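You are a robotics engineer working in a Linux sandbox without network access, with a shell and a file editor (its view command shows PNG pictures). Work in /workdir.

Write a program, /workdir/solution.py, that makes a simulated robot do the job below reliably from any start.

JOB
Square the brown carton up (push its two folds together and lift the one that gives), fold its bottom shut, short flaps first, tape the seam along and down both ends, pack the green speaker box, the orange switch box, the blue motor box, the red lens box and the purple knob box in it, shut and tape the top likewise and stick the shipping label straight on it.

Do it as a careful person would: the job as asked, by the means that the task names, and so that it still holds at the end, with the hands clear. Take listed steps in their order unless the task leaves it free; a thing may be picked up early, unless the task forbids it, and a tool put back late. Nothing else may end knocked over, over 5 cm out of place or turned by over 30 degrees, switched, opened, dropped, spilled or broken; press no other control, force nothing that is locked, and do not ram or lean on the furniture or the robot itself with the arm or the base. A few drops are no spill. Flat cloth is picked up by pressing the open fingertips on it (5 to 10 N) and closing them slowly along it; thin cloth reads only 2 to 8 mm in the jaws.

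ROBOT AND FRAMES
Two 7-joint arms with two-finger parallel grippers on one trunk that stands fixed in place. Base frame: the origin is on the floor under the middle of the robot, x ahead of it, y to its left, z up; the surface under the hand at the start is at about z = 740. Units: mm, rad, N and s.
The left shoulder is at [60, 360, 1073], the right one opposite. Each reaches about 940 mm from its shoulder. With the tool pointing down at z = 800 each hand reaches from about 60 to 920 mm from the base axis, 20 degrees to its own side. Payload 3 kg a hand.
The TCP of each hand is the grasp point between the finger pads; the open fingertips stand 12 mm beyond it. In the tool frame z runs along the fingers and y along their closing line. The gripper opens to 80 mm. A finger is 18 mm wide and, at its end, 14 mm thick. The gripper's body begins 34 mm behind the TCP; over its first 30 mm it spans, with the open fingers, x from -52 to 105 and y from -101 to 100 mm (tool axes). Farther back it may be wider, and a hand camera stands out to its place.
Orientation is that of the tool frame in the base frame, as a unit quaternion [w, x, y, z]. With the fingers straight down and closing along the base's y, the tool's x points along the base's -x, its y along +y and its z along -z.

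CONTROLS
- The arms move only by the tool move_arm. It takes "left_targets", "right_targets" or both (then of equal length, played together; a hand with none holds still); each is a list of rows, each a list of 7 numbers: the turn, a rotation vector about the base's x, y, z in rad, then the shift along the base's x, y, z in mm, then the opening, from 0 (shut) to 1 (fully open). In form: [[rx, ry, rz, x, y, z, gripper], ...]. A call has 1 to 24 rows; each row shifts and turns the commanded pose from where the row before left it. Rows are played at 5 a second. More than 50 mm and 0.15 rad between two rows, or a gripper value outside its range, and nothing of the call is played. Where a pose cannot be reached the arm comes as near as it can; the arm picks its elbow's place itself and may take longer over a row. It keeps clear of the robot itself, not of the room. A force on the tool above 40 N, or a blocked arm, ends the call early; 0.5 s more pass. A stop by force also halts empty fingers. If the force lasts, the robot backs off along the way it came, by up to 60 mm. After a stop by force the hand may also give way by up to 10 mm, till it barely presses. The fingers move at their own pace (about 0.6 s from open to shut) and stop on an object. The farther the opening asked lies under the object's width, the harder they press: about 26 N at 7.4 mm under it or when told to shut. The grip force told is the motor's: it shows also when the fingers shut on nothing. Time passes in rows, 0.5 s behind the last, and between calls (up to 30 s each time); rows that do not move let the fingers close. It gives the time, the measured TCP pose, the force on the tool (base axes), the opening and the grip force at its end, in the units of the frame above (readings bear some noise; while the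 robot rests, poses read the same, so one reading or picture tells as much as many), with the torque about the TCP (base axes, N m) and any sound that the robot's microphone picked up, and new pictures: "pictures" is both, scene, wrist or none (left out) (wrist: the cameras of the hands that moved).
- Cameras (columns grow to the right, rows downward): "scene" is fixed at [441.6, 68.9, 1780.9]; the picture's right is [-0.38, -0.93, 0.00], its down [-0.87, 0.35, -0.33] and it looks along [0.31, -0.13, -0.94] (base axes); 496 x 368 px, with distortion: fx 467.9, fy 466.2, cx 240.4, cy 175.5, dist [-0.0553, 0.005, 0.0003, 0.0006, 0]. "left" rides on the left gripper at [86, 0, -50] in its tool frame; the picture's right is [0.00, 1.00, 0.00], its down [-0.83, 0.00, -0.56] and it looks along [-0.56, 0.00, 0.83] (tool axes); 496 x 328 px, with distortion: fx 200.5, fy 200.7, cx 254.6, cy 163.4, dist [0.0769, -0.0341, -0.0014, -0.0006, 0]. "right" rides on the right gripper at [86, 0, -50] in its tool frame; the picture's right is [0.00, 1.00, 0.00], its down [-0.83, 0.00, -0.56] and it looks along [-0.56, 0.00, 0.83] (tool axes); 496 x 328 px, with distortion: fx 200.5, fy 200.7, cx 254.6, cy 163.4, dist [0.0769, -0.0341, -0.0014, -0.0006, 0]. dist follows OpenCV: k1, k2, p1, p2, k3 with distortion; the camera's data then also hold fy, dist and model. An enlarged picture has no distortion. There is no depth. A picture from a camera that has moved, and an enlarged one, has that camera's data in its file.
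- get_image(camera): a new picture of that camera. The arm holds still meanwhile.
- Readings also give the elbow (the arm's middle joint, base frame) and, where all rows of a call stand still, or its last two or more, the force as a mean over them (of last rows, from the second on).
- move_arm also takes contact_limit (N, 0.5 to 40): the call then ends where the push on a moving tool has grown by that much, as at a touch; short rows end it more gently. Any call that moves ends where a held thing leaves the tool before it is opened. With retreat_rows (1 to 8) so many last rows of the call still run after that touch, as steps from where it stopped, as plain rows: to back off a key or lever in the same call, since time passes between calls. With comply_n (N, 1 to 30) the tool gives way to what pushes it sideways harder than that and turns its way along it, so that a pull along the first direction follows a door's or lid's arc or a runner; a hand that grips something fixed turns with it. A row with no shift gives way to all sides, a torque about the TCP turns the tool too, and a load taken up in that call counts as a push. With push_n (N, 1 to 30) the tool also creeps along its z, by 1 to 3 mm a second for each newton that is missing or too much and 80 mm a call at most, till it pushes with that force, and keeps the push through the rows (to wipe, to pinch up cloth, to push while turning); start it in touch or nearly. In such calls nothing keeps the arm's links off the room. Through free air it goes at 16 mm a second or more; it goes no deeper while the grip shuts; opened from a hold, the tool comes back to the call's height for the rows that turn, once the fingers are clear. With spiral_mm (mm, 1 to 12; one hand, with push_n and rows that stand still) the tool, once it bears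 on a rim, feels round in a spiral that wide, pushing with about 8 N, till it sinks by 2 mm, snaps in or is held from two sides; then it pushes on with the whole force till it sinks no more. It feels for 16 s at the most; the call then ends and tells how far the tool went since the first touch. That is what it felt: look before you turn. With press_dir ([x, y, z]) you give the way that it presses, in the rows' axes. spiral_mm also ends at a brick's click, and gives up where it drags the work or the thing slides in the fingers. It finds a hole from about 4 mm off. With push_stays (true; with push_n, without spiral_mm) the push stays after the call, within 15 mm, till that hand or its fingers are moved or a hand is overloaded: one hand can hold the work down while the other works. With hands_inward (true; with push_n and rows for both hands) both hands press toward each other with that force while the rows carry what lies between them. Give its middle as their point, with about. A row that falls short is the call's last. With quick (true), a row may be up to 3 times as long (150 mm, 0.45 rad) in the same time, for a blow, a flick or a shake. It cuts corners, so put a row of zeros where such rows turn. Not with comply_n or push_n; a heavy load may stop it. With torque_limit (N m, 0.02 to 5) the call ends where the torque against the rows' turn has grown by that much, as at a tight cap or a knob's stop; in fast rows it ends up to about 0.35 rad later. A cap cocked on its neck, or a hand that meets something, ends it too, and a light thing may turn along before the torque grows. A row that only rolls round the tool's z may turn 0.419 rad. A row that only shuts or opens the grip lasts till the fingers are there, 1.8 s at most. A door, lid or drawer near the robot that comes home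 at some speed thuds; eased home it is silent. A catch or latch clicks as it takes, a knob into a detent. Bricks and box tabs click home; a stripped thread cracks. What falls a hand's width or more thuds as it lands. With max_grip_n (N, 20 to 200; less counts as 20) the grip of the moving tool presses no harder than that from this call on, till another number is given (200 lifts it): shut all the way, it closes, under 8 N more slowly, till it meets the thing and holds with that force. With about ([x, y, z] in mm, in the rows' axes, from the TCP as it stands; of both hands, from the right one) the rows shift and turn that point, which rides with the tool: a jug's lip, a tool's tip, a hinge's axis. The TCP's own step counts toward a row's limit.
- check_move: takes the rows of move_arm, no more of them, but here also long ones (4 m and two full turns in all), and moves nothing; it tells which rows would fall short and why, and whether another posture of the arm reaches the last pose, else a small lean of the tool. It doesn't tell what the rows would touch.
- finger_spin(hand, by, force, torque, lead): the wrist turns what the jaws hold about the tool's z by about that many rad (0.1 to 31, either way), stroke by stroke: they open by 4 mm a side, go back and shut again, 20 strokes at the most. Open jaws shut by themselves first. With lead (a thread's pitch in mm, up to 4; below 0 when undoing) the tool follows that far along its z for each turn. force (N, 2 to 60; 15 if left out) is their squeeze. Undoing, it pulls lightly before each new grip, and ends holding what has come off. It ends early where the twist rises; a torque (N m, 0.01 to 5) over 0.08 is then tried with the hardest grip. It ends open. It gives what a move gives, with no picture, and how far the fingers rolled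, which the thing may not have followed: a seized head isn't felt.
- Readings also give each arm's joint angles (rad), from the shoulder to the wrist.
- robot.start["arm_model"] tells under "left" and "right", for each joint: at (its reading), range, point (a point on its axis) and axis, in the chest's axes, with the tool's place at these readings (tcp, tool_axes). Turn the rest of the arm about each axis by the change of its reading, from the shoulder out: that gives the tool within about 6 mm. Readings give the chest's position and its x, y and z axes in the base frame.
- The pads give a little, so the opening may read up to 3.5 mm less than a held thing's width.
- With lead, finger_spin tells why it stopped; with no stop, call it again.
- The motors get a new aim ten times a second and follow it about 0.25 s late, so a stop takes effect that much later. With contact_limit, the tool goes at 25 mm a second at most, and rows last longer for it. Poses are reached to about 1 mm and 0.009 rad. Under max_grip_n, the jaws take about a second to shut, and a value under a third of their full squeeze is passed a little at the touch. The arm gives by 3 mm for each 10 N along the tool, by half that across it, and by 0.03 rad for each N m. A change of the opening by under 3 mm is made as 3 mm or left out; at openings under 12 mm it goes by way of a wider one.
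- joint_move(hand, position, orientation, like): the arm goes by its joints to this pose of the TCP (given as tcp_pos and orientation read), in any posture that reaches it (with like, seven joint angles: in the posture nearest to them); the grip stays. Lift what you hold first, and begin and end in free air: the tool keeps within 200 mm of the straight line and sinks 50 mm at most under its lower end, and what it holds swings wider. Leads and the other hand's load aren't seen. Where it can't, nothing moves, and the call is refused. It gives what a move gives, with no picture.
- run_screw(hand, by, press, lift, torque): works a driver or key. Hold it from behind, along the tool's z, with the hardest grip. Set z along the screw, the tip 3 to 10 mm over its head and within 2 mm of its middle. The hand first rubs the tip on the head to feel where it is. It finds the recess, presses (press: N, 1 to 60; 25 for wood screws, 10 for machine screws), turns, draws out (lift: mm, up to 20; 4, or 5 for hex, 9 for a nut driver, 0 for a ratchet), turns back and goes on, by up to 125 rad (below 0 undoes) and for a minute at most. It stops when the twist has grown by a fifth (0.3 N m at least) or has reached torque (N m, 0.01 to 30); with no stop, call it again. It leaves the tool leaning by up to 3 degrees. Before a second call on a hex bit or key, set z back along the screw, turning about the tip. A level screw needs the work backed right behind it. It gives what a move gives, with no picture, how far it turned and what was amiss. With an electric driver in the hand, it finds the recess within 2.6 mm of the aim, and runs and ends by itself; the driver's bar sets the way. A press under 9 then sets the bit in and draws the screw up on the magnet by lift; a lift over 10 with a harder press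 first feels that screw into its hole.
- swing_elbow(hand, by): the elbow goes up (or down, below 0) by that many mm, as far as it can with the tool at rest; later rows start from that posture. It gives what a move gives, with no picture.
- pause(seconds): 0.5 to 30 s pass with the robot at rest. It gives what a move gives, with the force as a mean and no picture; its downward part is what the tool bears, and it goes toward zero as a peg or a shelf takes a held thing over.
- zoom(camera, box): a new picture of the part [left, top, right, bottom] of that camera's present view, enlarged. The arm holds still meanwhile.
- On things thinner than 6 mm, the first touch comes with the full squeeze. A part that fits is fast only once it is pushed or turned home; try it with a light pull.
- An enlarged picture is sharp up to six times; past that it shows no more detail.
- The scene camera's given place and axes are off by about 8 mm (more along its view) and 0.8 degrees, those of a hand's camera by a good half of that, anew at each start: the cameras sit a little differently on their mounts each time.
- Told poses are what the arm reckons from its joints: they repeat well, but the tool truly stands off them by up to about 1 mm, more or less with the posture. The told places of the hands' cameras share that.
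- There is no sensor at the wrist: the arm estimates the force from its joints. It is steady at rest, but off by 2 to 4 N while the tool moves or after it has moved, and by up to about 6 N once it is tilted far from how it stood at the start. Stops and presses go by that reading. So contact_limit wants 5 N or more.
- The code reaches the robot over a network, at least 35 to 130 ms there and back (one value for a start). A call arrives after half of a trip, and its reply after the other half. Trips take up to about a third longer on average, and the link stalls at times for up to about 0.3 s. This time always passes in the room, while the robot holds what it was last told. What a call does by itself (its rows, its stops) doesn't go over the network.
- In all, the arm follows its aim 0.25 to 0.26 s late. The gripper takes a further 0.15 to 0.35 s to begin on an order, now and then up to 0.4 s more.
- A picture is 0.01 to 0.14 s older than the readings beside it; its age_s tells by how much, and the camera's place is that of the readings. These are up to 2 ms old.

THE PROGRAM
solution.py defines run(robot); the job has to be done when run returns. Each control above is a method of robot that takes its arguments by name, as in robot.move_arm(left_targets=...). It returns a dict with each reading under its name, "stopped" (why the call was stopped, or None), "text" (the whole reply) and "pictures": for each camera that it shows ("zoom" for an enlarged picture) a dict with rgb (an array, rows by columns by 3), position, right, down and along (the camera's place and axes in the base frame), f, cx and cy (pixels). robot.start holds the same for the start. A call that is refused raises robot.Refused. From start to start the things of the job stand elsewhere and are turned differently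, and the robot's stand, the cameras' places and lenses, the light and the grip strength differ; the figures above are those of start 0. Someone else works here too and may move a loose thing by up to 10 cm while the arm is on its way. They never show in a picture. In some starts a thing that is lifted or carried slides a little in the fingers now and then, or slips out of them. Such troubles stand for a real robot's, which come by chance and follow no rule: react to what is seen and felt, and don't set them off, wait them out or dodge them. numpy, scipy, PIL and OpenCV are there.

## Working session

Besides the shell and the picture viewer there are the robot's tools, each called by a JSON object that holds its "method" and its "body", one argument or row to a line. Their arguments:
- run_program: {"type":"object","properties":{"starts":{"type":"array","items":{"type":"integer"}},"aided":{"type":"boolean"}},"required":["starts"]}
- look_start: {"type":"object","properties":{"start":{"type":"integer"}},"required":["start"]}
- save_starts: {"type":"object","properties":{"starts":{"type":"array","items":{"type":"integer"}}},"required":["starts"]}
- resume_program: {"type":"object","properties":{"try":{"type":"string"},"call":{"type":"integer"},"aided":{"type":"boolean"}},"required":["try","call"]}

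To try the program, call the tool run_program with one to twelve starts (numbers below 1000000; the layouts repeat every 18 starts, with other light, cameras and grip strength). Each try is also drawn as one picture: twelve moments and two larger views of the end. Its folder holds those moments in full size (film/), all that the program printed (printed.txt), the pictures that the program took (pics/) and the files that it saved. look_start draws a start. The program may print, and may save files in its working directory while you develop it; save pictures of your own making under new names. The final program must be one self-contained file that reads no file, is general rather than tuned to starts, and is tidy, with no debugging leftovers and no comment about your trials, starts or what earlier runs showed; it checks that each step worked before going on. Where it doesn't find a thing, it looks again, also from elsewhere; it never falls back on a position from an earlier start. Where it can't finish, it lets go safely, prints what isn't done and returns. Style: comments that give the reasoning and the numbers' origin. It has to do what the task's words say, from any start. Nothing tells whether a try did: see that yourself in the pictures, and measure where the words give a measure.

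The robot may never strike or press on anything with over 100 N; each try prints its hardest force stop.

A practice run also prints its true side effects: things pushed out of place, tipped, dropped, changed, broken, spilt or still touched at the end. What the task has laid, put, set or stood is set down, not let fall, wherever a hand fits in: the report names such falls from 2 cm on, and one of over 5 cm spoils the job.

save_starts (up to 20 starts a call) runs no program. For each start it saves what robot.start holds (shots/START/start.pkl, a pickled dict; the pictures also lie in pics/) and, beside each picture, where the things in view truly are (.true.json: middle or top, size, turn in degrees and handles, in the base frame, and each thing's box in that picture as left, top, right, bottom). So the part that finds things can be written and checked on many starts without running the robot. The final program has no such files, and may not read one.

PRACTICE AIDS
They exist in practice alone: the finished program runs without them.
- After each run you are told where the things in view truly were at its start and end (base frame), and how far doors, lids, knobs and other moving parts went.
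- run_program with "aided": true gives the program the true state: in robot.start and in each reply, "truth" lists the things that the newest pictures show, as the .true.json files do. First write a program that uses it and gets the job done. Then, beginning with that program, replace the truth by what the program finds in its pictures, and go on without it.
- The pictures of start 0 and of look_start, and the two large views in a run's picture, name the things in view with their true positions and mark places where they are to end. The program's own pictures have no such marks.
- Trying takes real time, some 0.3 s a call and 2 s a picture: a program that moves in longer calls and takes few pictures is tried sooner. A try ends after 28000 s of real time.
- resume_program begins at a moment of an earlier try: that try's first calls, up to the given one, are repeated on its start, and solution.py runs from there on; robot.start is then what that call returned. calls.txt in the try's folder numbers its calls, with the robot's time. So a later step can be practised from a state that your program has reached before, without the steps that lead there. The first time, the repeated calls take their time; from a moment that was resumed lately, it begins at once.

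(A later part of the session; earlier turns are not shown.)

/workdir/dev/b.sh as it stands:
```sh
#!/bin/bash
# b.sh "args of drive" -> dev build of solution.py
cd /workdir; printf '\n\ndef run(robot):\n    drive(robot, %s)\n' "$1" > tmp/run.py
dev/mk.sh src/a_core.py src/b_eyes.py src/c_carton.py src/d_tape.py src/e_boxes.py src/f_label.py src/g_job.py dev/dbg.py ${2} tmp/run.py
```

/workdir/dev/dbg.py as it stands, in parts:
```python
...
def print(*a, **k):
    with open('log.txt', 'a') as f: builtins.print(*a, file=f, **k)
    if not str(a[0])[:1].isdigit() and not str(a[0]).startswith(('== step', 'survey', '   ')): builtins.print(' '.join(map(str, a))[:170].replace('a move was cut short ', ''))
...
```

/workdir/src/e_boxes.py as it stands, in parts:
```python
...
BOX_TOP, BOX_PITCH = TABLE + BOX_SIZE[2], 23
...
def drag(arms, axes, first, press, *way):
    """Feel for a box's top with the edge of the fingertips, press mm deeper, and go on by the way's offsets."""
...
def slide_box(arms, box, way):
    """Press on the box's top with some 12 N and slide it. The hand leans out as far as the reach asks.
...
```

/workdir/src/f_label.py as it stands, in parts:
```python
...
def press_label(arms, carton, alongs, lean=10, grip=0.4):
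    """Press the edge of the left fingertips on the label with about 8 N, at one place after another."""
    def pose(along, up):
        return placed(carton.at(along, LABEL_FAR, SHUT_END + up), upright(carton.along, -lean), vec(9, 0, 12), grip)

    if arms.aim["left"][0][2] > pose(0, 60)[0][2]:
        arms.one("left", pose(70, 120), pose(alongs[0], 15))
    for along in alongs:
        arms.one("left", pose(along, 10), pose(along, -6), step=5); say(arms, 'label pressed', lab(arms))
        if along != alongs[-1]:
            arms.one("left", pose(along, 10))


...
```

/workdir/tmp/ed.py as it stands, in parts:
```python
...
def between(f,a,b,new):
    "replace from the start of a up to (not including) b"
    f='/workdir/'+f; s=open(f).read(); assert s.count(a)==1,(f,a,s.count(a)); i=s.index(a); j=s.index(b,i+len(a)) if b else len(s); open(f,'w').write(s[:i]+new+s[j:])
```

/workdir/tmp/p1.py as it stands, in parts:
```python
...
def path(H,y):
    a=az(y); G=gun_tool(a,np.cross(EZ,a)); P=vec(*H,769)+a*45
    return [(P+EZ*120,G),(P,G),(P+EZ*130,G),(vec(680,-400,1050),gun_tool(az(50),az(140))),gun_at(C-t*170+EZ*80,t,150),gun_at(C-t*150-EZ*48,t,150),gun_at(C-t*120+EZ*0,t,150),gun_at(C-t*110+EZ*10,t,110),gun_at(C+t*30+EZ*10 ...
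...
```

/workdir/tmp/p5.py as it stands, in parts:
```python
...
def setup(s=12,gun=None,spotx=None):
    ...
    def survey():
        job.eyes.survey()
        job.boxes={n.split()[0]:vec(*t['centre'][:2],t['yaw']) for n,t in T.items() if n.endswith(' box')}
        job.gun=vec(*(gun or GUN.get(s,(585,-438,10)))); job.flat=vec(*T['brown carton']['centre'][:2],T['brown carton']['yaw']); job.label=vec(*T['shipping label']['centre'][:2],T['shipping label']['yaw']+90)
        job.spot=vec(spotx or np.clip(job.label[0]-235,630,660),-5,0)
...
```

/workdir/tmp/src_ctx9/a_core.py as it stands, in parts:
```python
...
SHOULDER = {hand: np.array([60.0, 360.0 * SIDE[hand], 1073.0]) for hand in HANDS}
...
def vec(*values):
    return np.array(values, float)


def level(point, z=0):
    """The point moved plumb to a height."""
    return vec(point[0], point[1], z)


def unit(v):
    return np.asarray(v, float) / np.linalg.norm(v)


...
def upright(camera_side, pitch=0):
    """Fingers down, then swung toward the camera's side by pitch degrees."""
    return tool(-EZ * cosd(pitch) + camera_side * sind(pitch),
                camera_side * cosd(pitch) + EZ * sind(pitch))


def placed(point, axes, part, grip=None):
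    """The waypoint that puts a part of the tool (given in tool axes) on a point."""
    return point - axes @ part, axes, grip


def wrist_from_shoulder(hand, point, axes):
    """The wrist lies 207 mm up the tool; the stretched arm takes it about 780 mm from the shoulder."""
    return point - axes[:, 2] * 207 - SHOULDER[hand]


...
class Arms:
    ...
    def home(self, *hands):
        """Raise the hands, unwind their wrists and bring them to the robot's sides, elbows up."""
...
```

```bash
cd /workdir; cat > tmp/p7.py <<'E'
import sys; sys.path.insert(0,'/workdir/tmp')
from p5 import *
g,m,job=setup(6); vec=g['vec']; arms=job.arms; globals().update({k:g[k] for k in 'unit level upright SHOULDER BOX_TOP drag placed wrist_from_shoulder'.split()})
job.survey(); arms.home('left','right'); m.log=[]
one=arms.one
def one2(hand,*way,**o):
    r=one(hand,*way,**o); return False if o.get('contact_limit')==8 else r
arms.one=one2
for reach in (880,900,915,925):
  for lean in (36,42,48,54):
    box=vec(970,331,0); arms.home('left'); m.q['left']=np.array(g['HOME_JOINTS']); arms.home('left');  m.log=[]
    arm=unit(level(level(box)-SHOULDER['left'])); ax=upright(arm,lean); P=level(SHOULDER['left']+arm*reach,BOX_TOP)
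    g['over_box'](arms,box); drag(arms,ax,P,6,-arm*80)
    L=[st['left'] for w,st,q in m.log]
    print(reach,lean,'wrist %d'%np.linalg.norm(wrist_from_shoulder('left',*placed(P,ax,vec(-9,0,12))[:2])),'mar %.2f err %d low %d'%(min(s['mar'] for s in L),-min(s['err'] for s in L),min(s['low'] for s in L)),[np.round(q['left'][[1,3,5]],2).tolist() for w,st,q in m.log[-4::2]])
E
python3 tmp/p7.py 2>&1 | cut -c1-220
```

```text
880 36 wrist 767 mar 0.31 err 0 low 840 [[1.4, 0.79, 0.35], [1.07, 1.43, 0.02]]
880 42 wrist 751 mar 0.33 err 0 low 820 [[1.38, 0.88, 0.17], [1.09, 1.46, -0.15]]
880 48 wrist 737 mar 0.26 err 0 low 800 [[1.39, 0.91, 0.02], [1.13, 1.47, -0.32]]
880 54 wrist 726 mar 0.10 err 0 low 782 [[1.42, 0.89, -0.13], [1.19, 1.46, -0.47]]
900 36 wrist 787 mar 0.00 err 326 low 766 [[1.58, 0.43, 0.5], [1.73, 0.1, 1.17]]
900 42 wrist 771 mar 0.00 err 328 low 766 [[1.62, 0.41, 0.38], [1.73, 0.1, 1.17]]
900 48 wrist 757 mar 0.09 err 0 low 797 [[1.59, 0.54, 0.19], [1.17, 1.38, -0.25]]
900 54 wrist 746 mar 0.06 err 0 low 774 [[1.63, 0.53, 0.06], [1.21, 1.38, -0.39]]
915 36 wrist 802 mar 0.00 err 330 low 767 [[1.47, 0.62, 0.42], [1.73, 0.1, 0.97]]
915 42 wrist 786 mar 0.00 err 45 low 818 [[1.73, 0.1, 0.63], [1.18, 1.28, -0.05]]
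915 48 wrist 772 mar 0.00 err 74 low 796 [[1.73, 0.1, 0.44], [1.21, 1.3, -0.2]]
915 54 wrist 760 mar 0.00 err 339 low 766 [[1.4, 0.92, -0.13], [1.73, 0.1, 0.68]]
925 36 wrist 811 mar 0.00 err 56 low 839 [[1.73, 0.1, 0.68], [1.21, 1.16, 0.15]]
925 42 wrist 795 mar 0.00 err 55 low 818 [[1.73, 0.1, 0.62], [1.21, 1.21, -0.02]]
925 48 wrist 781 mar 0.00 err 341 low 766 [[1.73, 0.1, 0.61], [1.73, 0.1, 0.7]]
925 54 wrist 770 mar 0.00 err 344 low 766 [[1.62, 0.52, 0.06], [1.73, 0.1, 0.57]]
```

```bash
cd /workdir; cat > tmp/e3.py <<'E'
exec(open('/workdir/tmp/ed.py').read())
between('src/e_boxes.py','def slide_box(','def lay_box_flat','''def slide_box(arms, box, way):
    """Press on the box's top with some 12 N and slide it. The hand leans out as far as the reach asks.
    The table grips so well that a box tips forward unless it is pressed behind its middle."""
    arm = level(level(box) - unit(way) * 14 - SHOULDER["left"])
    reach = min(np.linalg.norm(arm), 902)
    if reach > 850:
        way = unit(way) * min(np.linalg.norm(way), 100)   # so far out, the wrist bends for no longer a slide
    axes = upright(unit(arm), np.interp(reach, (650, 800, 870, 900), (10, 33, 41, 48)))
    drag(arms, axes, level(SHOULDER["left"] + unit(arm) * reach, BOX_TOP), 6, way)


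''')
E
python3 tmp/e3.py; dev/b.sh "0, 99"; timeout 500 python3 tmp/p5.py 6 2>&1 | cut -c1-200 | tail -40
```

```text
== step 0 find the things 7 calls t 12
== step 1 make room for the carton 61 calls t 118
== step 2 square the carton up 42 calls t 242
== step 3 stand it bottom up 13 calls t 272
== step 4 fold its bottom shut 17 calls t 343
== step 5 tape its bottom 146 calls t 644
== step 6 turn it over 39 calls t 726
tip_over:229 clear 213 (37,37) | l mar 0.12(q5) sig 0.223 err 0 ey 273 low 814 [ 0.35  0.46  0.17  2.53 -2.74  1.46  1.44] | r mar 0.09(q5) sig 0.221 err 0 ey 280 low 814 [ 0.31  0.46  0.18  2.54 -2.7
tip_over:230 clear 147 (37,37) | l mar 0.13(q5) sig 0.223 err 0 ey 271 low 814 [ 0.38  0.49  0.21  2.48 -2.68  1.45  1.4 ] | r mar 0.11(q5) sig 0.221 err 0 ey 278 low 814 [ 0.34  0.48  0.22  2.49 -2.7
== step 7 spread its top flaps 12 calls t 767
== step 8 pack the five boxes 91 calls t 919
== step 9 fold its top shut 24 calls t 1003
== step 10 tape its top 146 calls t 1304
== step 11 stick the label on 41 calls t 1390
press_label:61 clear 22 (37,23) | l mar 0.83(q6) sig 0.113 err 0 ey 271 low 910 [ 0.33  0.54  0.31  2.    1.77  0.26 -2.28]
```

```bash
cd /workdir; sed -i "s/say(arms, 'label pressed', lab(arms))/say(arms, 'label pressed', lab(arms), arms.width('left'))/" src/f_label.py; dev/b.sh "0, 99"; echo ok
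```

```text
ok
```

{"method": "run_program", "body": {
  "starts": [21,1032,26,29,1020,1005,1024,1013,1028,1022],
  "aided": true
}}

```text
start 21: the program ran to its end; ended at 1434 s after 851 calls; force stops 0; side effects: none; picture: runs/071_start21/film.png
truly, at the start (base frame, mm): brown carton middle [660.0, -35.0, 742.0], turned -92.0 degrees; green speaker box middle [651.0, 144.0, 757.0], turned -73.0 degrees; brown carton inside top [615.0, -34.0, 818.0], turned -92.0 degrees; orange switch box middle [777.0, 283.0, 757.0], turned 9.0 degrees; blue motor box middle [630.0, 250.0, 757.0], turned -9.0 degrees; red lens box middle [625.0, 378.0, 757.0], turned -11.0 degrees; purple knob box middle [786.0, 170.0, 757.0], turned -60.0 degrees; shipping label middle [887.0, -343.0, 815.0], turned -88.0 degrees; brown carton back wall middle [656.0, -185.0, 751.0], turned to 178.0 degrees (shut 90.0, open 0.0); brown carton back top flap middle [745.0, -187.0, 751.0], turned to 0.0 degrees (shut 90.0, open 0.0); brown carton back bottom flap middle [567.0, -182.0, 751.0], turned to 0.0 degrees (shut 90.0, open 0.0); brown carton front top flap middle [749.0, -37.0, 742.0], turned to 0.0 degrees (shut 90.0, open 0.0); brown carton left wall middle [661.0, 0.0, 748.0], turned to 2.0 degrees (shut 90.0, open 0.0); brown carton left top flap middle [746.0, -2.0, 748.0], turned to 0.0 degrees (shut 90.0, open 0.0); brown carton front bottom flap middle [571.0, -32.0, 742.0], turned to 0.0 degrees (shut 90.0, open 0.0); brown carton left bottom flap middle [576.0, 3.0, 748.0], turned to 0.0 degrees (shut 90.0, open 0.0)
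truly, at the end (base frame, mm): brown carton middle [721.0, 28.0, 792.0], turned -66.0 degrees; shipping label middle [617.0, -17.0, 846.0], turned 24.0 degrees; brown carton left top flap middle [623.0, 62.0, 839.0], turned to 89.7 degrees (shut 90.0, open 0.0); brown carton back top flap middle [618.0, -24.0, 844.0], turned to 89.1 degrees (shut 90.0, open 0.0); brown carton right top flap middle [682.0, -73.0, 839.0], turned to 89.7 degrees (shut 90.0, open 0.0); brown carton front top flap middle [687.0, 12.0, 844.0], turned to 89.0 degrees (shut 90.0, open 0.0); brown carton left wall middle [606.0, 96.0, 792.0], turned to 88.1 degrees (shut 90.0, open 0.0); brown carton back wall middle [583.0, -40.0, 792.0], turned to 91.9 degrees (shut 90.0, open 0.0); brown carton right wall middle [699.0, -108.0, 792.0], turned to 88.1 degrees (shut 90.0, open 0.0)
truly, parts that move: brown carton back wall turns from 90 (shut) to 0 (open) degrees: 178 at the start, 45 to 178 on the way, 91.9 at the end; brown carton back top flap turns from 90 (shut) to 0 (open) degrees: 0 at the start, -91.2 to 89.3 on the way, 89.1 at the end; brown carton back bottom flap turns from 90 (shut) to 0 (open) degrees: 0 at the start, -2.3 to 90.3 on the way, 90 at the end; brown carton front top flap turns from 90 (shut) to 0 (open) degrees: 0 at the start, -91.5 to 89.6 on the way, 89 at the end; brown carton left wall turns from 90 (shut) to 0 (open) degrees: 2 at the start, 2 to 135 on the way, 88.1 at the end; brown carton left top flap turns from 90 (shut) to 0 (open) degrees: 0 at the start, -108.5 to 106.7 on the way, 89.7 at the end; brown carton front bottom flap turns from 90 (shut) to 0 (open) degrees: 0 at the start, -1 to 90.3 on the way, 90 at the end; brown carton left bottom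 flap turns from 90 (shut) to 0 (open) degrees: 0 at the start, 0 to 146.5 on the way, 89.7 at the end
DONE [] Bbf=90 Btf=89 fbf=90 ftf=89 lbf=89 ltf=89 lw=88 rbf=89 rtf=89 | [652.  -6. 792.] [721.  28.] yaw -66.0 [617. -17. 846.  24.   1.]

start 1032: the program ran to its end; ended at 1768 s after 1049 calls; force stops 0; side effects: none; picture: runs/071_start1032/film.png
truly, at the start (base frame, mm): brown carton middle [686.0, -33.0, 742.0], turned -107.0 degrees; green speaker box middle [676.0, 410.0, 757.0], turned 69.0 degrees; brown carton inside top [643.0, -20.0, 818.0], turned -107.0 degrees; orange switch box middle [745.0, 174.0, 757.0], turned 69.0 degrees; blue motor box middle [706.0, 276.0, 757.0], turned -80.0 degrees; red lens box middle [583.0, 169.0, 757.0], turned -10.0 degrees; purple knob box middle [889.0, 310.0, 757.0], turned -69.0 degrees; shipping label middle [870.0, -295.0, 815.0], turned -90.0 degrees; brown carton back wall middle [643.0, -176.0, 751.0], turned to 178.0 degrees (shut 90.0, open 0.0); brown carton back bottom flap middle [558.0, -151.0, 751.0], turned to 0.0 degrees (shut 90.0, open 0.0); brown carton front bottom flap middle [601.0, -7.0, 742.0], turned to 0.0 degrees (shut 90.0, open 0.0); brown carton left wall middle [696.0, 1.0, 748.0], turned to 2.0 degrees (shut 90.0, open 0.0); brown carton left bottom flap middle [615.0, 25.0, 748.0], turned to 0.0 degrees (shut 90.0, open 0.0); brown carton back top flap middle [728.0, -202.0, 751.0], turned to 0.0 degrees (shut 90.0, open 0.0); brown carton front top flap middle [771.0, -58.0, 742.0], turned to 0.0 degrees (shut 90.0, open 0.0); brown carton left top flap middle [777.0, -23.0, 748.0], turned to 0.0 degrees (shut 90.0, open 0.0)
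truly, at the end (base frame, mm): brown carton middle [705.0, 29.0, 792.0], turned -66.0 degrees; shipping label middle [603.0, -21.0, 846.0], turned 25.0 degrees; brown carton left top flap middle [607.0, 63.0, 839.0], turned to 89.7 degrees (shut 90.0, open 0.0); brown carton back top flap middle [601.0, -23.0, 844.0], turned to 89.3 degrees (shut 90.0, open 0.0); brown carton right top flap middle [665.0, -73.0, 839.0], turned to 89.7 degrees (shut 90.0, open 0.0); brown carton front top flap middle [670.0, 13.0, 843.0], turned to 89.4 degrees (shut 90.0, open 0.0); brown carton left wall middle [590.0, 97.0, 792.0], turned to 88.0 degrees (shut 90.0, open 0.0); brown carton back wall middle [567.0, -39.0, 792.0], turned to 92.0 degrees (shut 90.0, open 0.0); brown carton right wall middle [681.0, -107.0, 792.0], turned to 88.0 degrees (shut 90.0, open 0.0)
truly, parts that move: brown carton back wall turns from 90 (shut) to 0 (open) degrees: 178 at the start, 45 to 178 on the way, 92 at the end; brown carton back bottom flap turns from 90 (shut) to 0 (open) degrees: 0 at the start, -2.3 to 90.2 on the way, 90 at the end; brown carton front bottom flap turns from 90 (shut) to 0 (open) degrees: 0 at the start, 0 to 90.3 on the way, 90 at the end; brown carton left wall turns from 90 (shut) to 0 (open) degrees: 2 at the start, 2 to 135 on the way, 88 at the end; brown carton left bottom flap turns from 90 (shut) to 0 (open) degrees: 0 at the start, 0 to 146.3 on the way, 89.7 at the end; brown carton back top flap turns from 90 (shut) to 0 (open) degrees: 0 at the start, -90.4 to 89.5 on the way, 89.3 at the end; brown carton front top flap turns from 90 (shut) to 0 (open) degrees: 0 at the start, -90.9 to 89.6 on the way, 89.4 at the end; brown carton left top flap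 turns from 90 (shut) to 0 (open) degrees: 0 at the start, -109.4 to 107 on the way, 89.7 at the end
Starting this step again: (stopped in row 2 (left hand): the held thing left the tool; the commanded pose is now the measured one)
Starting this step again: the blue box has moved
Starting this step again: (stopped in row 6 (right hand): the held thing left the tool; the commanded pose is now the measured one)
Starting this step again: (stopped in row 23 (right hand): the held thing left the tool; the commanded pose is now the measured one)
Starting this step again: (stopped in row 20 (right hand): the held thing left the tool; the commanded pose is now the measured one)
DONE [] Bbf=90 Btf=89 fbf=90 ftf=89 lbf=89 ltf=89 lw=88 rbf=89 rtf=89 | [636.  -5. 792.] [705.  29.] yaw -66.0 [603. -21. 846.  25.   1.]

start 26: the program ran to its end; ended at 1396 s after 820 calls; force stops 0; side effects: none; picture: runs/071_start26/film.png
truly, at the start (base frame, mm): brown carton middle [707.0, -70.0, 742.0], turned -105.0 degrees; green speaker box middle [592.0, 164.0, 757.0], turned -125.0 degrees; brown carton inside top [663.0, -58.0, 818.0], turned -105.0 degrees; orange switch box middle [590.0, 340.0, 757.0], turned -126.0 degrees; blue motor box middle [842.0, 260.0, 757.0], turned 50.0 degrees; red lens box middle [718.0, 331.0, 757.0], turned -141.0 degrees; purple knob box middle [795.0, 105.0, 757.0], turned -26.0 degrees; shipping label middle [907.0, -381.0, 815.0], turned -91.0 degrees; brown carton back bottom flap middle [583.0, -192.0, 751.0], turned to 0.0 degrees (shut 90.0, open 0.0); brown carton back wall middle [669.0, -215.0, 751.0], turned to 178.0 degrees (shut 90.0, open 0.0); brown carton front bottom flap middle [621.0, -47.0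, 742.0], turned to 0.0 degrees (shut 90.0, open 0.0); brown carton left bottom flap middle [633.0, -14.0, 748.0], turned to 0.0 degrees (shut 90.0, open 0.0); brown carton back top flap middle [754.0, -237.0, 751.0], turned to 0.0 degrees (shut 90.0, open 0.0); brown carton left wall middle [716.0, -36.0, 748.0], turned to 2.0 degrees (shut 90.0, open 0.0); brown carton front top flap middle [793.0, -92.0, 742.0], turned to 0.0 degrees (shut 90.0, open 0.0); brown carton left top flap middle [798.0, -57.0, 748.0], turned to 0.0 degrees (shut 90.0, open 0.0)
truly, at the end (base frame, mm): brown carton middle [732.0, 28.0, 792.0], turned -66.0 degrees; shipping label middle [627.0, -12.0, 847.0], turned 24.0 degrees; brown carton left top flap middle [634.0, 63.0, 839.0], turned to 89.6 degrees (shut 90.0, open 0.0); brown carton back top flap middle [628.0, -23.0, 845.0], turned to 87.6 degrees (shut 90.0, open 0.0); brown carton right top flap middle [691.0, -73.0, 839.0], turned to 89.6 degrees (shut 90.0, open 0.0); brown carton front top flap middle [697.0, 13.0, 845.0], turned to 87.6 degrees (shut 90.0, open 0.0); brown carton left wall middle [617.0, 98.0, 792.0], turned to 88.0 degrees (shut 90.0, open 0.0); brown carton back wall middle [593.0, -38.0, 792.0], turned to 92.0 degrees (shut 90.0, open 0.0); brown carton right wall middle [707.0, -107.0, 792.0], turned to 88.0 degrees (shut 90.0, open 0.0)
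truly, parts that move: brown carton back bottom flap turns from 90 (shut) to 0 (open) degrees: 0 at the start, -2.3 to 90 on the way, 90 at the end; brown carton back wall turns from 90 (shut) to 0 (open) degrees: 178 at the start, 45 to 178 on the way, 92 at the end; brown carton front bottom flap turns from 90 (shut) to 0 (open) degrees: 0 at the start, 0 to 90 on the way, 90 at the end; brown carton left bottom flap turns from 90 (shut) to 0 (open) degrees: 0 at the start, 0 to 147.7 on the way, 89.7 at the end; brown carton back top flap turns from 90 (shut) to 0 (open) degrees: 0 at the start, -86.9 to 87.6 on the way, 87.6 at the end; brown carton left wall turns from 90 (shut) to 0 (open) degrees: 2 at the start, 2 to 135 on the way, 88 at the end; brown carton front top flap turns from 90 (shut) to 0 (open) degrees: 0 at the start, -93.4 to 89.9 on the way, 87.6 at the end; brown carton left top flap turns from 90 (shut) to 0 (open) degrees: 0 at the start, -110.2 to 107.4 on the way, 89.6 at the end
DONE [] Bbf=90 Btf=87 fbf=90 ftf=87 lbf=89 ltf=89 lw=88 rbf=89 rtf=89 | [662.5  -5.  792. ] [732.  28.] yaw -66.0 [627. -12. 847.  24.   2.]

start 29: the program ran to its end; ended at 1473 s after 855 calls; force stops 0; side effects: none; picture: runs/071_start29/film.png
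truly, at the start (base frame, mm): brown carton middle [671.0, -11.0, 742.0], turned -84.0 degrees; green speaker box middle [598.0, 265.0, 757.0], turned 11.0 degrees; brown carton inside top [627.0, -16.0, 818.0], turned -84.0 degrees; orange switch box middle [605.0, 402.0, 757.0], turned -121.0 degrees; blue motor box middle [729.0, 189.0, 757.0], turned 13.0 degrees; red lens box middle [740.0, 351.0, 757.0], turned 83.0 degrees; purple knob box middle [822.0, 241.0, 757.0], turned -89.0 degrees; shipping label middle [904.0, -318.0, 815.0], turned -104.0 degrees; brown carton back bottom flap middle [598.0, -170.0, 751.0], turned to 0.0 degrees (shut 90.0, open 0.0); brown carton back wall middle [687.0, -160.0, 751.0], turned to 178.0 degrees (shut 90.0, open 0.0); brown carton front bottom flap middle [583.0, -20.0, 742.0], turned to 0.0 degrees (shut 90.0, open 0.0); brown carton left bottom flap middle [583.0, 15.0, 748.0], turned to 0.0 degrees (shut 90.0, open 0.0); brown carton left wall middle [668.0, 24.0, 748.0], turned to 2.0 degrees (shut 90.0, open 0.0); brown carton back top flap middle [775.0, -151.0, 751.0], turned to 0.0 degrees (shut 90.0, open 0.0); brown carton front top flap middle [760.0, -2.0, 742.0], turned to 0.0 degrees (shut 90.0, open 0.0); brown carton left top flap middle [752.0, 32.0, 748.0], turned to 0.0 degrees (shut 90.0, open 0.0)
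truly, at the end (base frame, mm): brown carton middle [729.0, 27.0, 792.0], turned -66.0 degrees; shipping label middle [630.0, -23.0, 846.0], turned 24.0 degrees; brown carton left top flap middle [631.0, 62.0, 839.0], turned to 89.7 degrees (shut 90.0, open 0.0); brown carton right top flap middle [688.0, -74.0, 839.0], turned to 89.7 degrees (shut 90.0, open 0.0); brown carton back top flap middle [625.0, -23.0, 844.0], turned to 89.2 degrees (shut 90.0, open 0.0); brown carton front top flap middle [694.0, 12.0, 844.0], turned to 89.1 degrees (shut 90.0, open 0.0); brown carton left wall middle [615.0, 97.0, 792.0], turned to 88.1 degrees (shut 90.0, open 0.0); brown carton back wall middle [590.0, -39.0, 792.0], turned to 91.9 degrees (shut 90.0, open 0.0); brown carton right wall middle [705.0, -108.0, 792.0], turned to 88.1 degrees (shut 90.0, open 0.0)
truly, parts that move: brown carton back bottom flap turns from 90 (shut) to 0 (open) degrees: 0 at the start, -2.2 to 90.3 on the way, 90 at the end; brown carton back wall turns from 90 (shut) to 0 (open) degrees: 178 at the start, 45 to 178 on the way, 91.9 at the end; brown carton front bottom flap turns from 90 (shut) to 0 (open) degrees: 0 at the start, 0 to 90.3 on the way, 90 at the end; brown carton left bottom flap turns from 90 (shut) to 0 (open) degrees: 0 at the start, 0 to 148 on the way, 89.7 at the end; brown carton left wall turns from 90 (shut) to 0 (open) degrees: 2 at the start, 2 to 135 on the way, 88.1 at the end; brown carton back top flap turns from 90 (shut) to 0 (open) degrees: 0 at the start, -90.1 to 89.3 on the way, 89.2 at the end; brown carton front top flap turns from 90 (shut) to 0 (open) degrees: 0 at the start, -91.1 to 89.4 on the way, 89.1 at the end; brown carton left top flap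 turns from 90 (shut) to 0 (open) degrees: 0 at the start, -108.6 to 107.3 on the way, 89.7 at the end
DONE [] Bbf=90 Btf=89 fbf=90 ftf=89 lbf=89 ltf=89 lw=88 rbf=89 rtf=89 | [659.5  -6.  792. ] [729.  27.] yaw -66.0 [630. -23. 846.  24.   1.]

start 1020: the program ran to its end; ended at 1370 s after 816 calls; force stops 0; side effects: none; picture: runs/071_start1020/film.png
truly, at the start (base frame, mm): brown carton middle [700.0, 65.0, 742.0], turned -90.0 degrees; green speaker box middle [649.0, 310.0, 757.0], turned -117.0 degrees; brown carton inside top [655.0, 65.0, 818.0], turned -90.0 degrees; orange switch box middle [640.0, 418.0, 757.0], turned 77.0 degrees; blue motor box middle [837.0, 366.0, 757.0], turned 125.0 degrees; red lens box middle [758.0, 228.0, 757.0], turned -175.0 degrees; purple knob box middle [539.0, 319.0, 757.0], turned 87.0 degrees; shipping label middle [870.0, -245.0, 815.0], turned -90.0 degrees; brown carton back bottom flap middle [611.0, -85.0, 751.0], turned to 0.0 degrees (shut 90.0, open 0.0); brown carton front bottom flap middle [611.0, 65.0, 742.0], turned to 0.0 degrees (shut 90.0, open 0.0); brown carton left bottom flap middle [615.0, 100.0, 748.0], turned to 0.0 degrees (shut 90.0, open 0.0); brown carton back wall middle [700.0, -85.0, 751.0], turned to 178.0 degrees (shut 90.0, open 0.0); brown carton left wall middle [700.0, 100.0, 748.0], turned to 2.0 degrees (shut 90.0, open 0.0); brown carton back top flap middle [789.0, -85.0, 751.0], turned to 0.0 degrees (shut 90.0, open 0.0); brown carton front top flap middle [789.0, 65.0, 742.0], turned to 0.0 degrees (shut 90.0, open 0.0); brown carton left top flap middle [785.0, 100.0, 748.0], turned to 0.0 degrees (shut 90.0, open 0.0)
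truly, at the end (base frame, mm): brown carton middle [702.0, 28.0, 792.0], turned -66.0 degrees; shipping label middle [598.0, -19.0, 846.0], turned 24.0 degrees; brown carton left top flap middle [604.0, 63.0, 839.0], turned to 89.6 degrees (shut 90.0, open 0.0); brown carton back top flap middle [598.0, -23.0, 844.0], turned to 88.4 degrees (shut 90.0, open 0.0); brown carton right top flap middle [662.0, -73.0, 839.0], turned to 89.6 degrees (shut 90.0, open 0.0); brown carton front top flap middle [667.0, 13.0, 844.0], turned to 88.4 degrees (shut 90.0, open 0.0); brown carton left wall middle [587.0, 97.0, 792.0], turned to 88.1 degrees (shut 90.0, open 0.0); brown carton back wall middle [564.0, -38.0, 792.0], turned to 91.9 degrees (shut 90.0, open 0.0); brown carton right wall middle [678.0, -107.0, 792.0], turned to 88.1 degrees (shut 90.0, open 0.0); red tape gun middle [670.0, -405.0, 769.0], turned 11.0 degrees
truly, parts that move: brown carton back bottom flap turns from 90 (shut) to 0 (open) degrees: 0 at the start, -2.3 to 90.2 on the way, 90 at the end; brown carton front bottom flap turns from 90 (shut) to 0 (open) degrees: 0 at the start, 0 to 90.2 on the way, 90 at the end; brown carton left bottom flap turns from 90 (shut) to 0 (open) degrees: 0 at the start, 0 to 145.7 on the way, 89.7 at the end; brown carton back wall turns from 90 (shut) to 0 (open) degrees: 178 at the start, 45 to 178 on the way, 91.9 at the end; brown carton left wall turns from 90 (shut) to 0 (open) degrees: 2 at the start, 2 to 104.9 on the way, 88.1 at the end; brown carton back top flap turns from 90 (shut) to 0 (open) degrees: 0 at the start, -90.4 to 88.5 on the way, 88.4 at the end; brown carton front top flap turns from 90 (shut) to 0 (open) degrees: 0 at the start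, -91.4 to 89.3 on the way, 88.4 at the end; brown carton left top flap turns from 90 (shut) to 0 (open) degrees: 0 at the start, -108.4 to 106.4 on the way, 89.6 at the end
DONE [] Bbf=90 Btf=88 fbf=90 ftf=88 lbf=89 ltf=89 lw=88 rbf=89 rtf=89 | [633.  -5. 792.] [702.  28.] yaw -66.0 [598. -19. 846.  24.   2.]

start 1005: the program ran to its end; ended at 2095 s after 1194 calls; force stops 0; side effects: none; picture: runs/071_start1005/film.png
truly, at the start (base frame, mm): brown carton middle [707.0, -33.0, 742.0], turned -87.0 degrees; green speaker box middle [571.0, 127.0, 757.0], turned -59.0 degrees; brown carton inside top [663.0, -35.0, 818.0], turned -87.0 degrees; orange switch box middle [598.0, 234.0, 757.0], turned 136.0 degrees; blue motor box middle [774.0, 277.0, 757.0], turned 24.0 degrees; red lens box middle [708.0, 387.0, 757.0], turned -73.0 degrees; purple knob box middle [766.0, 157.0, 757.0], turned 139.0 degrees; shipping label middle [915.0, -356.0, 815.0], turned -108.0 degrees; brown carton back bottom flap middle [626.0, -187.0, 751.0], turned to 0.0 degrees (shut 90.0, open 0.0); brown carton front bottom flap middle [619.0, -37.0, 742.0], turned to 0.0 degrees (shut 90.0, open 0.0); brown carton left bottom flap middle [621.0, -2.0, 748.0], turned to 0.0 degrees (shut 90.0, open 0.0); brown carton back wall middle [715.0, -183.0, 751.0], turned to 178.0 degrees (shut 90.0, open 0.0); brown carton left wall middle [706.0, 2.0, 748.0], turned to 2.0 degrees (shut 90.0, open 0.0); brown carton back top flap middle [804.0, -178.0, 751.0], turned to 0.0 degrees (shut 90.0, open 0.0)
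truly, at the end (base frame, mm): brown carton middle [732.0, 29.0, 792.0], turned -66.0 degrees; shipping label middle [629.0, -21.0, 846.0], turned 23.0 degrees; brown carton left top flap middle [634.0, 64.0, 839.0], turned to 89.6 degrees (shut 90.0, open 0.0); brown carton back top flap middle [628.0, -21.0, 844.0], turned to 88.4 degrees (shut 90.0, open 0.0); brown carton right top flap middle [691.0, -71.0, 839.0], turned to 89.6 degrees (shut 90.0, open 0.0); brown carton front top flap middle [697.0, 14.0, 844.0], turned to 88.2 degrees (shut 90.0, open 0.0); brown carton left wall middle [618.0, 99.0, 792.0], turned to 88.4 degrees (shut 90.0, open 0.0); brown carton back wall middle [593.0, -36.0, 792.0], turned to 91.6 degrees (shut 90.0, open 0.0); brown carton right wall middle [707.0, -106.0, 792.0], turned to 88.4 degrees (shut 90.0, open 0.0)
truly, parts that move: brown carton back bottom flap turns from 90 (shut) to 0 (open) degrees: 0 at the start, -2.2 to 90.3 on the way, 90 at the end; brown carton front bottom flap turns from 90 (shut) to 0 (open) degrees: 0 at the start, 0 to 90.3 on the way, 90 at the end; brown carton left bottom flap turns from 90 (shut) to 0 (open) degrees: 0 at the start, 0 to 147.5 on the way, 89.7 at the end; brown carton back wall turns from 90 (shut) to 0 (open) degrees: 178 at the start, 45 to 178 on the way, 91.6 at the end; brown carton left wall turns from 90 (shut) to 0 (open) degrees: 2 at the start, 2 to 135 on the way, 88.4 at the end; brown carton back top flap turns from 90 (shut) to 0 (open) degrees: 0 at the start, -90.1 to 88.8 on the way, 88.4 at the end; brown carton front top flap turns from 90 (shut) to 0 (open) degrees: 0 at the start, -91.1 to 88.7 on the way, 88.2 at the end; brown carton left top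 flap turns from 90 (shut) to 0 (open) degrees: 0 at the start, -108.4 to 107.3 on the way, 89.6 at the end
Starting this step again: (stopped in row 6 (left hand): the held thing left the tool; the commanded pose is now the measured one)
Starting this step again: (stopped in row 24 (right hand): the held thing left the tool; the commanded pose is now the measured one)
Starting this step again: (stopped in row 5 (right hand): the held thing left the tool; the commanded pose is now the measured one)
Starting this step again: (stopped in row 6 (right hand): the held thing left the tool; the commanded pose is now the measured one)
Starting this step again: the tape gun has slid in the fingers
DONE [] Bbf=90 Btf=88 fbf=90 ftf=88 lbf=89 ltf=89 lw=88 rbf=89 rtf=89 | [662.5  -3.5 792. ] [732.  29.] yaw -66.0 [629. -21. 846.  23.   2.]

start 1024: the program ran to its end; ended at 1493 s after 873 calls; force stops 0; side effects: none; picture: runs/071_start1024/film.png
truly, at the start (base frame, mm): brown carton middle [656.0, -82.0, 742.0], turned -99.0 degrees; green speaker box middle [635.0, 120.0, 757.0], turned 47.0 degrees; brown carton inside top [612.0, -75.0, 818.0], turned -99.0 degrees; orange switch box middle [585.0, 264.0, 757.0], turned -46.0 degrees; blue motor box middle [756.0, 99.0, 757.0], turned -124.0 degrees; red lens box middle [746.0, 335.0, 757.0], turned -9.0 degrees; purple knob box middle [918.0, 186.0, 757.0], turned -120.0 degrees; shipping label middle [925.0, -417.0, 815.0], turned -97.0 degrees; brown carton back wall middle [633.0, -230.0, 751.0], turned to 178.0 degrees (shut 90.0, open 0.0); brown carton back top flap middle [721.0, -244.0, 751.0], turned to 0.0 degrees (shut 90.0, open 0.0); brown carton back bottom flap middle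 [546.0, -217.0, 751.0], turned to 0.0 degrees (shut 90.0, open 0.0); brown carton left wall middle [662.0, -47.0, 748.0], turned to 2.0 degrees (shut 90.0, open 0.0); brown carton front top flap middle [744.0, -95.0, 742.0], turned to 0.0 degrees (shut 90.0, open 0.0); brown carton front bottom flap middle [568.0, -68.0, 742.0], turned to 0.0 degrees (shut 90.0, open 0.0); brown carton left top flap middle [746.0, -60.0, 748.0], turned to 0.0 degrees (shut 90.0, open 0.0); brown carton left bottom flap middle [578.0, -34.0, 748.0], turned to 0.0 degrees (shut 90.0, open 0.0)
truly, at the end (base frame, mm): brown carton middle [730.0, 29.0, 792.0], turned -66.0 degrees; shipping label middle [625.0, -14.0, 846.0], turned 24.0 degrees; brown carton left top flap middle [632.0, 64.0, 839.0], turned to 89.6 degrees (shut 90.0, open 0.0); brown carton back top flap middle [627.0, -22.0, 844.0], turned to 88.8 degrees (shut 90.0, open 0.0); brown carton right top flap middle [690.0, -72.0, 839.0], turned to 89.6 degrees (shut 90.0, open 0.0); brown carton front top flap middle [695.0, 14.0, 844.0], turned to 88.8 degrees (shut 90.0, open 0.0); brown carton left wall middle [615.0, 98.0, 792.0], turned to 88.0 degrees (shut 90.0, open 0.0); brown carton back wall middle [592.0, -38.0, 792.0], turned to 92.0 degrees (shut 90.0, open 0.0); brown carton right wall middle [706.0, -106.0, 792.0], turned to 88.0 degrees (shut 90.0, open 0.0)
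truly, parts that move: brown carton back wall turns from 90 (shut) to 0 (open) degrees: 178 at the start, 45 to 178 on the way, 92 at the end; brown carton back top flap turns from 90 (shut) to 0 (open) degrees: 0 at the start, -90.2 to 88.9 on the way, 88.8 at the end; brown carton back bottom flap turns from 90 (shut) to 0 (open) degrees: 0 at the start, -2.3 to 90.3 on the way, 90 at the end; brown carton left wall turns from 90 (shut) to 0 (open) degrees: 2 at the start, 2 to 135 on the way, 88 at the end; brown carton front top flap turns from 90 (shut) to 0 (open) degrees: 0 at the start, -91.9 to 89.1 on the way, 88.8 at the end; brown carton front bottom flap turns from 90 (shut) to 0 (open) degrees: 0 at the start, 0 to 90.3 on the way, 90 at the end; brown carton left top flap turns from 90 (shut) to 0 (open) degrees: 0 at the start, -109.3 to 107.3 on the way, 89.6 at the end; brown carton left bottom flap turns from 90 (shut) to 0 (open) degrees: 0 at the start, 0 to 148.2 on the way, 89.7 at the end
DONE [] Bbf=90 Btf=88 fbf=90 ftf=88 lbf=89 ltf=89 lw=88 rbf=89 rtf=89 | [661.   -4.5 792. ] [730.  29.] yaw -66.0 [625. -14. 846.  24.   1.]

start 1013: the program ran to its end; ended at 1551 s after 879 calls; force stops 0; side effects: none; picture: runs/071_start1013/film.png
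truly, at the start (base frame, mm): brown carton middle [694.0, -45.0, 742.0], turned -95.0 degrees; green speaker box middle [584.0, 207.0, 757.0], turned 38.0 degrees; brown carton inside top [649.0, -41.0, 818.0], turned -95.0 degrees; orange switch box middle [600.0, 322.0, 757.0], turned -83.0 degrees; blue motor box middle [692.0, 162.0, 757.0], turned 10.0 degrees; red lens box middle [702.0, 268.0, 757.0], turned -7.0 degrees; purple knob box middle [821.0, 277.0, 757.0], turned -45.0 degrees; shipping label middle [897.0, -354.0, 815.0], turned -86.0 degrees; brown carton back bottom flap middle [592.0, -187.0, 751.0], turned to 0.0 degrees (shut 90.0, open 0.0); brown carton back wall middle [681.0, -194.0, 751.0], turned to 178.0 degrees (shut 90.0, open 0.0); brown carton front bottom flap middle [605.0, -37.0, 742.0], turned to 0.0 degrees (shut 90.0, open 0.0); brown carton left bottom flap middle [612.0, -3.0, 748.0], turned to 0.0 degrees (shut 90.0, open 0.0); brown carton left wall middle [697.0, -10.0, 748.0], turned to 2.0 degrees (shut 90.0, open 0.0); brown carton back top flap middle [769.0, -202.0, 751.0], turned to 0.0 degrees (shut 90.0, open 0.0)
truly, at the end (base frame, mm): brown carton middle [730.0, 27.0, 792.0], turned -66.0 degrees; shipping label middle [629.0, -15.0, 846.0], turned 24.0 degrees; brown carton left top flap middle [631.0, 62.0, 839.0], turned to 89.6 degrees (shut 90.0, open 0.0); brown carton back top flap middle [626.0, -23.0, 844.0], turned to 88.9 degrees (shut 90.0, open 0.0); brown carton right top flap middle [689.0, -74.0, 839.0], turned to 89.6 degrees (shut 90.0, open 0.0); brown carton front top flap middle [695.0, 12.0, 844.0], turned to 88.8 degrees (shut 90.0, open 0.0); brown carton left wall middle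 [615.0, 97.0, 792.0], turned to 88.2 degrees (shut 90.0, open 0.0); brown carton back wall middle [591.0, -39.0, 792.0], turned to 91.8 degrees (shut 90.0, open 0.0); brown carton right wall middle [705.0, -108.0, 792.0], turned to 88.2 degrees (shut 90.0, open 0.0)
truly, parts that move: brown carton back bottom flap turns from 90 (shut) to 0 (open) degrees: 0 at the start, -2.3 to 90.3 on the way, 90 at the end; brown carton back wall turns from 90 (shut) to 0 (open) degrees: 178 at the start, 45 to 178 on the way, 91.8 at the end; brown carton front bottom flap turns from 90 (shut) to 0 (open) degrees: 0 at the start, 0 to 90.3 on the way, 90 at the end; brown carton left bottom flap turns from 90 (shut) to 0 (open) degrees: 0 at the start, 0 to 149.2 on the way, 89.7 at the end; brown carton left wall turns from 90 (shut) to 0 (open) degrees: 2 at the start, 2 to 135 on the way, 88.2 at the end; brown carton back top flap turns from 90 (shut) to 0 (open) degrees: 0 at the start, -90 to 89.1 on the way, 88.9 at the end; brown carton front top flap turns from 90 (shut) to 0 (open) degrees: 0 at the start, -91.2 to 89 on the way, 88.8 at the end; brown carton left top flap turns from 90 (shut) to 0 (open) degrees: 0 at the start, -109.1 to 107.3 on the way, 89.6 at the end
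DONE [] Bbf=90 Btf=88 fbf=90 ftf=88 lbf=89 ltf=89 lw=88 rbf=89 rtf=89 | [660.5  -6.  792. ] [730.  27.] yaw -66.0 [629. -15. 846.  24.   1.]

start 1028: the program ran to its end; ended at 1471 s after 860 calls; force stops 0; side effects: none; picture: runs/071_start1028/film.png
truly, at the start (base frame, mm): brown carton middle [737.0, -64.0, 742.0], turned -94.0 degrees; green speaker box middle [706.0, 217.0, 757.0], turned -163.0 degrees; brown carton inside top [692.0, -61.0, 818.0], turned -94.0 degrees; orange switch box middle [719.0, 319.0, 757.0], turned 108.0 degrees; blue motor box middle [561.0, 273.0, 757.0], turned 92.0 degrees; red lens box middle [591.0, 173.0, 757.0], turned 9.0 degrees; purple knob box middle [834.0, 213.0, 757.0], turned -97.0 degrees; shipping label middle [908.0, -352.0, 815.0], turned -80.0 degrees; brown carton back bottom flap middle [639.0, -208.0, 751.0], turned to 0.0 degrees (shut 90.0, open 0.0); brown carton front bottom flap middle [648.0, -58.0, 742.0], turned to 0.0 degrees (shut 90.0, open 0.0); brown carton left bottom flap middle [654.0, -23.0, 748.0], turned to 0.0 degrees (shut 90.0, open 0.0); brown carton right bottom flap middle [640.0, -243.0, 744.0], turned to -0.0 degrees (shut 90.0, open 0.0); brown carton back wall middle [727.0, -214.0, 751.0], turned to 178.0 degrees (shut 90.0, open 0.0); brown carton left wall middle [739.0, -29.0, 748.0], turned to 2.0 degrees (shut 90.0, open 0.0); brown carton back top flap middle [816.0, -219.0, 751.0], turned to 0.0 degrees (shut 90.0, open 0.0); brown carton front top flap middle [826.0, -70.0, 742.0], turned to 0.0 degrees (shut 90.0, open 0.0)
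truly, at the end (base frame, mm): brown carton middle [728.0, 27.0, 792.0], turned -66.0 degrees; shipping label middle [685.0, -156.0, 787.0], turned 26.0 degrees; brown carton left top flap middle [630.0, 61.0, 839.0], turned to 89.7 degrees (shut 90.0, open 0.0); brown carton back top flap middle [625.0, -25.0, 844.0], turned to 89.1 degrees (shut 90.0, open 0.0); brown carton right top flap middle [688.0, -74.0, 839.0], turned to 89.7 degrees (shut 90.0, open 0.0); brown carton front top flap middle [693.0, 11.0, 844.0], turned to 88.9 degrees (shut 90.0, open 0.0); brown carton left wall middle [613.0, 95.0, 792.0], turned to 88.1 degrees (shut 90.0, open 0.0); brown carton back wall middle [590.0, -40.0, 792.0], turned to 91.9 degrees (shut 90.0, open 0.0); brown carton right wall middle [705.0, -109.0, 792.0], turned to 88.1 degrees (shut 90.0, open 0.0)
truly, parts that move: brown carton back bottom flap turns from 90 (shut) to 0 (open) degrees: 0 at the start, -2.3 to 90.2 on the way, 90 at the end; brown carton front bottom flap turns from 90 (shut) to 0 (open) degrees: 0 at the start, 0 to 90.3 on the way, 90 at the end; brown carton left bottom flap turns from 90 (shut) to 0 (open) degrees: 0 at the start, 0 to 146.5 on the way, 89.7 at the end; brown carton right bottom flap turns from 90 (shut) to 0 (open) degrees: -0 at the start, -0 to 154.2 on the way, 89.7 at the end; brown carton back wall turns from 90 (shut) to 0 (open) degrees: 178 at the start, 45 to 178 on the way, 91.9 at the end; brown carton left wall turns from 90 (shut) to 0 (open) degrees: 2 at the start, 2 to 135 on the way, 88.1 at the end; brown carton back top flap turns from 90 (shut) to 0 (open) degrees: 0 at the start, -89.9 to 89.3 on the way, 89.1 at the end; brown carton front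 top flap turns from 90 (shut) to 0 (open) degrees: 0 at the start, -91.3 to 89.2 on the way, 88.9 at the end
Starting this step again: the red box has moved
Starting this step again: (stopped in row 4 (right hand): the held thing left the tool; the commanded pose is now the measured one)
TROUBLE 860 Trouble('the label is not seen to lie flat and straight') [('put_label', 1807), ('must', 1449)]

start 1022: the program ran to its end; ended at 1520 s after 856 calls; force stops 2, the hardest at 40 N; side effects: none; picture: runs/071_start1022/film.png
truly, at the start (base frame, mm): brown carton middle [701.0, -19.0, 742.0], turned -104.0 degrees; green speaker box middle [806.0, 150.0, 757.0], turned -12.0 degrees; brown carton inside top [658.0, -8.0, 818.0], turned -104.0 degrees; orange switch box middle [634.0, 316.0, 757.0], turned -6.0 degrees; blue motor box middle [706.0, 162.0, 757.0], turned 3.0 degrees; red lens box middle [720.0, 312.0, 757.0], turned -85.0 degrees; purple knob box middle [809.0, 262.0, 757.0], turned 82.0 degrees; shipping label middle [870.0, -295.0, 815.0], turned -90.0 degrees; brown carton back bottom flap middle [578.0, -142.0, 751.0], turned to 0.0 degrees (shut 90.0, open 0.0); brown carton back wall middle [664.0, -164.0, 751.0], turned to 178.0 degrees (shut 90.0, open 0.0); brown carton back top flap middle [750.0, -186.0, 751.0], turned to 0.0 degrees (shut 90.0, open 0.0); brown carton front bottom flap middle [615.0, 3.0, 742.0], turned to 0.0 degrees (shut 90.0, open 0.0); brown carton left bottom flap middle [628.0, 36.0, 748.0], turned to 0.0 degrees (shut 90.0, open 0.0); brown carton left wall middle [710.0, 15.0, 748.0], turned to 2.0 degrees (shut 90.0, open 0.0); brown carton front top flap middle [788.0, -41.0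, 742.0], turned to 0.0 degrees (shut 90.0, open 0.0); brown carton left top flap middle [792.0, -6.0, 748.0], turned to 0.0 degrees (shut 90.0, open 0.0)
truly, at the end (base frame, mm): brown carton middle [706.0, 29.0, 792.0], turned -66.0 degrees; shipping label middle [605.0, -21.0, 846.0], turned 24.0 degrees; brown carton left top flap middle [608.0, 63.0, 839.0], turned to 89.7 degrees (shut 90.0, open 0.0); brown carton back top flap middle [602.0, -22.0, 843.0], turned to 89.4 degrees (shut 90.0, open 0.0); brown carton right top flap middle [665.0, -72.0, 839.0], turned to 89.7 degrees (shut 90.0, open 0.0); brown carton front top flap middle [671.0, 13.0, 843.0], turned to 89.4 degrees (shut 90.0, open 0.0); brown carton left wall middle [591.0, 98.0, 792.0], turned to 88.0 degrees (shut 90.0, open 0.0); brown carton back wall middle [567.0, -38.0, 792.0], turned to 92.0 degrees (shut 90.0, open 0.0); brown carton right wall middle [682.0, -107.0, 792.0], turned to 88.0 degrees (shut 90.0, open 0.0)
truly, parts that move: brown carton back bottom flap turns from 90 (shut) to 0 (open) degrees: 0 at the start, -2.2 to 90.3 on the way, 90 at the end; brown carton back wall turns from 90 (shut) to 0 (open) degrees: 178 at the start, 45 to 178 on the way, 92 at the end; brown carton back top flap turns from 90 (shut) to 0 (open) degrees: 0 at the start, -91.7 to 89.6 on the way, 89.4 at the end; brown carton front bottom flap turns from 90 (shut) to 0 (open) degrees: 0 at the start, 0 to 90.3 on the way, 90 at the end; brown carton left bottom flap turns from 90 (shut) to 0 (open) degrees: 0 at the start, 0 to 148.1 on the way, 89.7 at the end; brown carton left wall turns from 90 (shut) to 0 (open) degrees: 2 at the start, 2 to 135 on the way, 88 at the end;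 brown carton front top flap turns from 90 (shut) to 0 (open) degrees: 0 at the start, -91.8 to 89.7 on the way, 89.4 at the end; brown carton left top flap turns from 90 (shut) to 0 (open) degrees: 0 at the start, -108.3 to 107.1 on the way, 89.7 at the end
DONE [] Bbf=90 Btf=89 fbf=90 ftf=89 lbf=89 ltf=89 lw=88 rbf=89 rtf=89 | [636.5  -4.5 792. ] [706.  29.] yaw -66.0 [605. -21. 846.  24.   1.]
```

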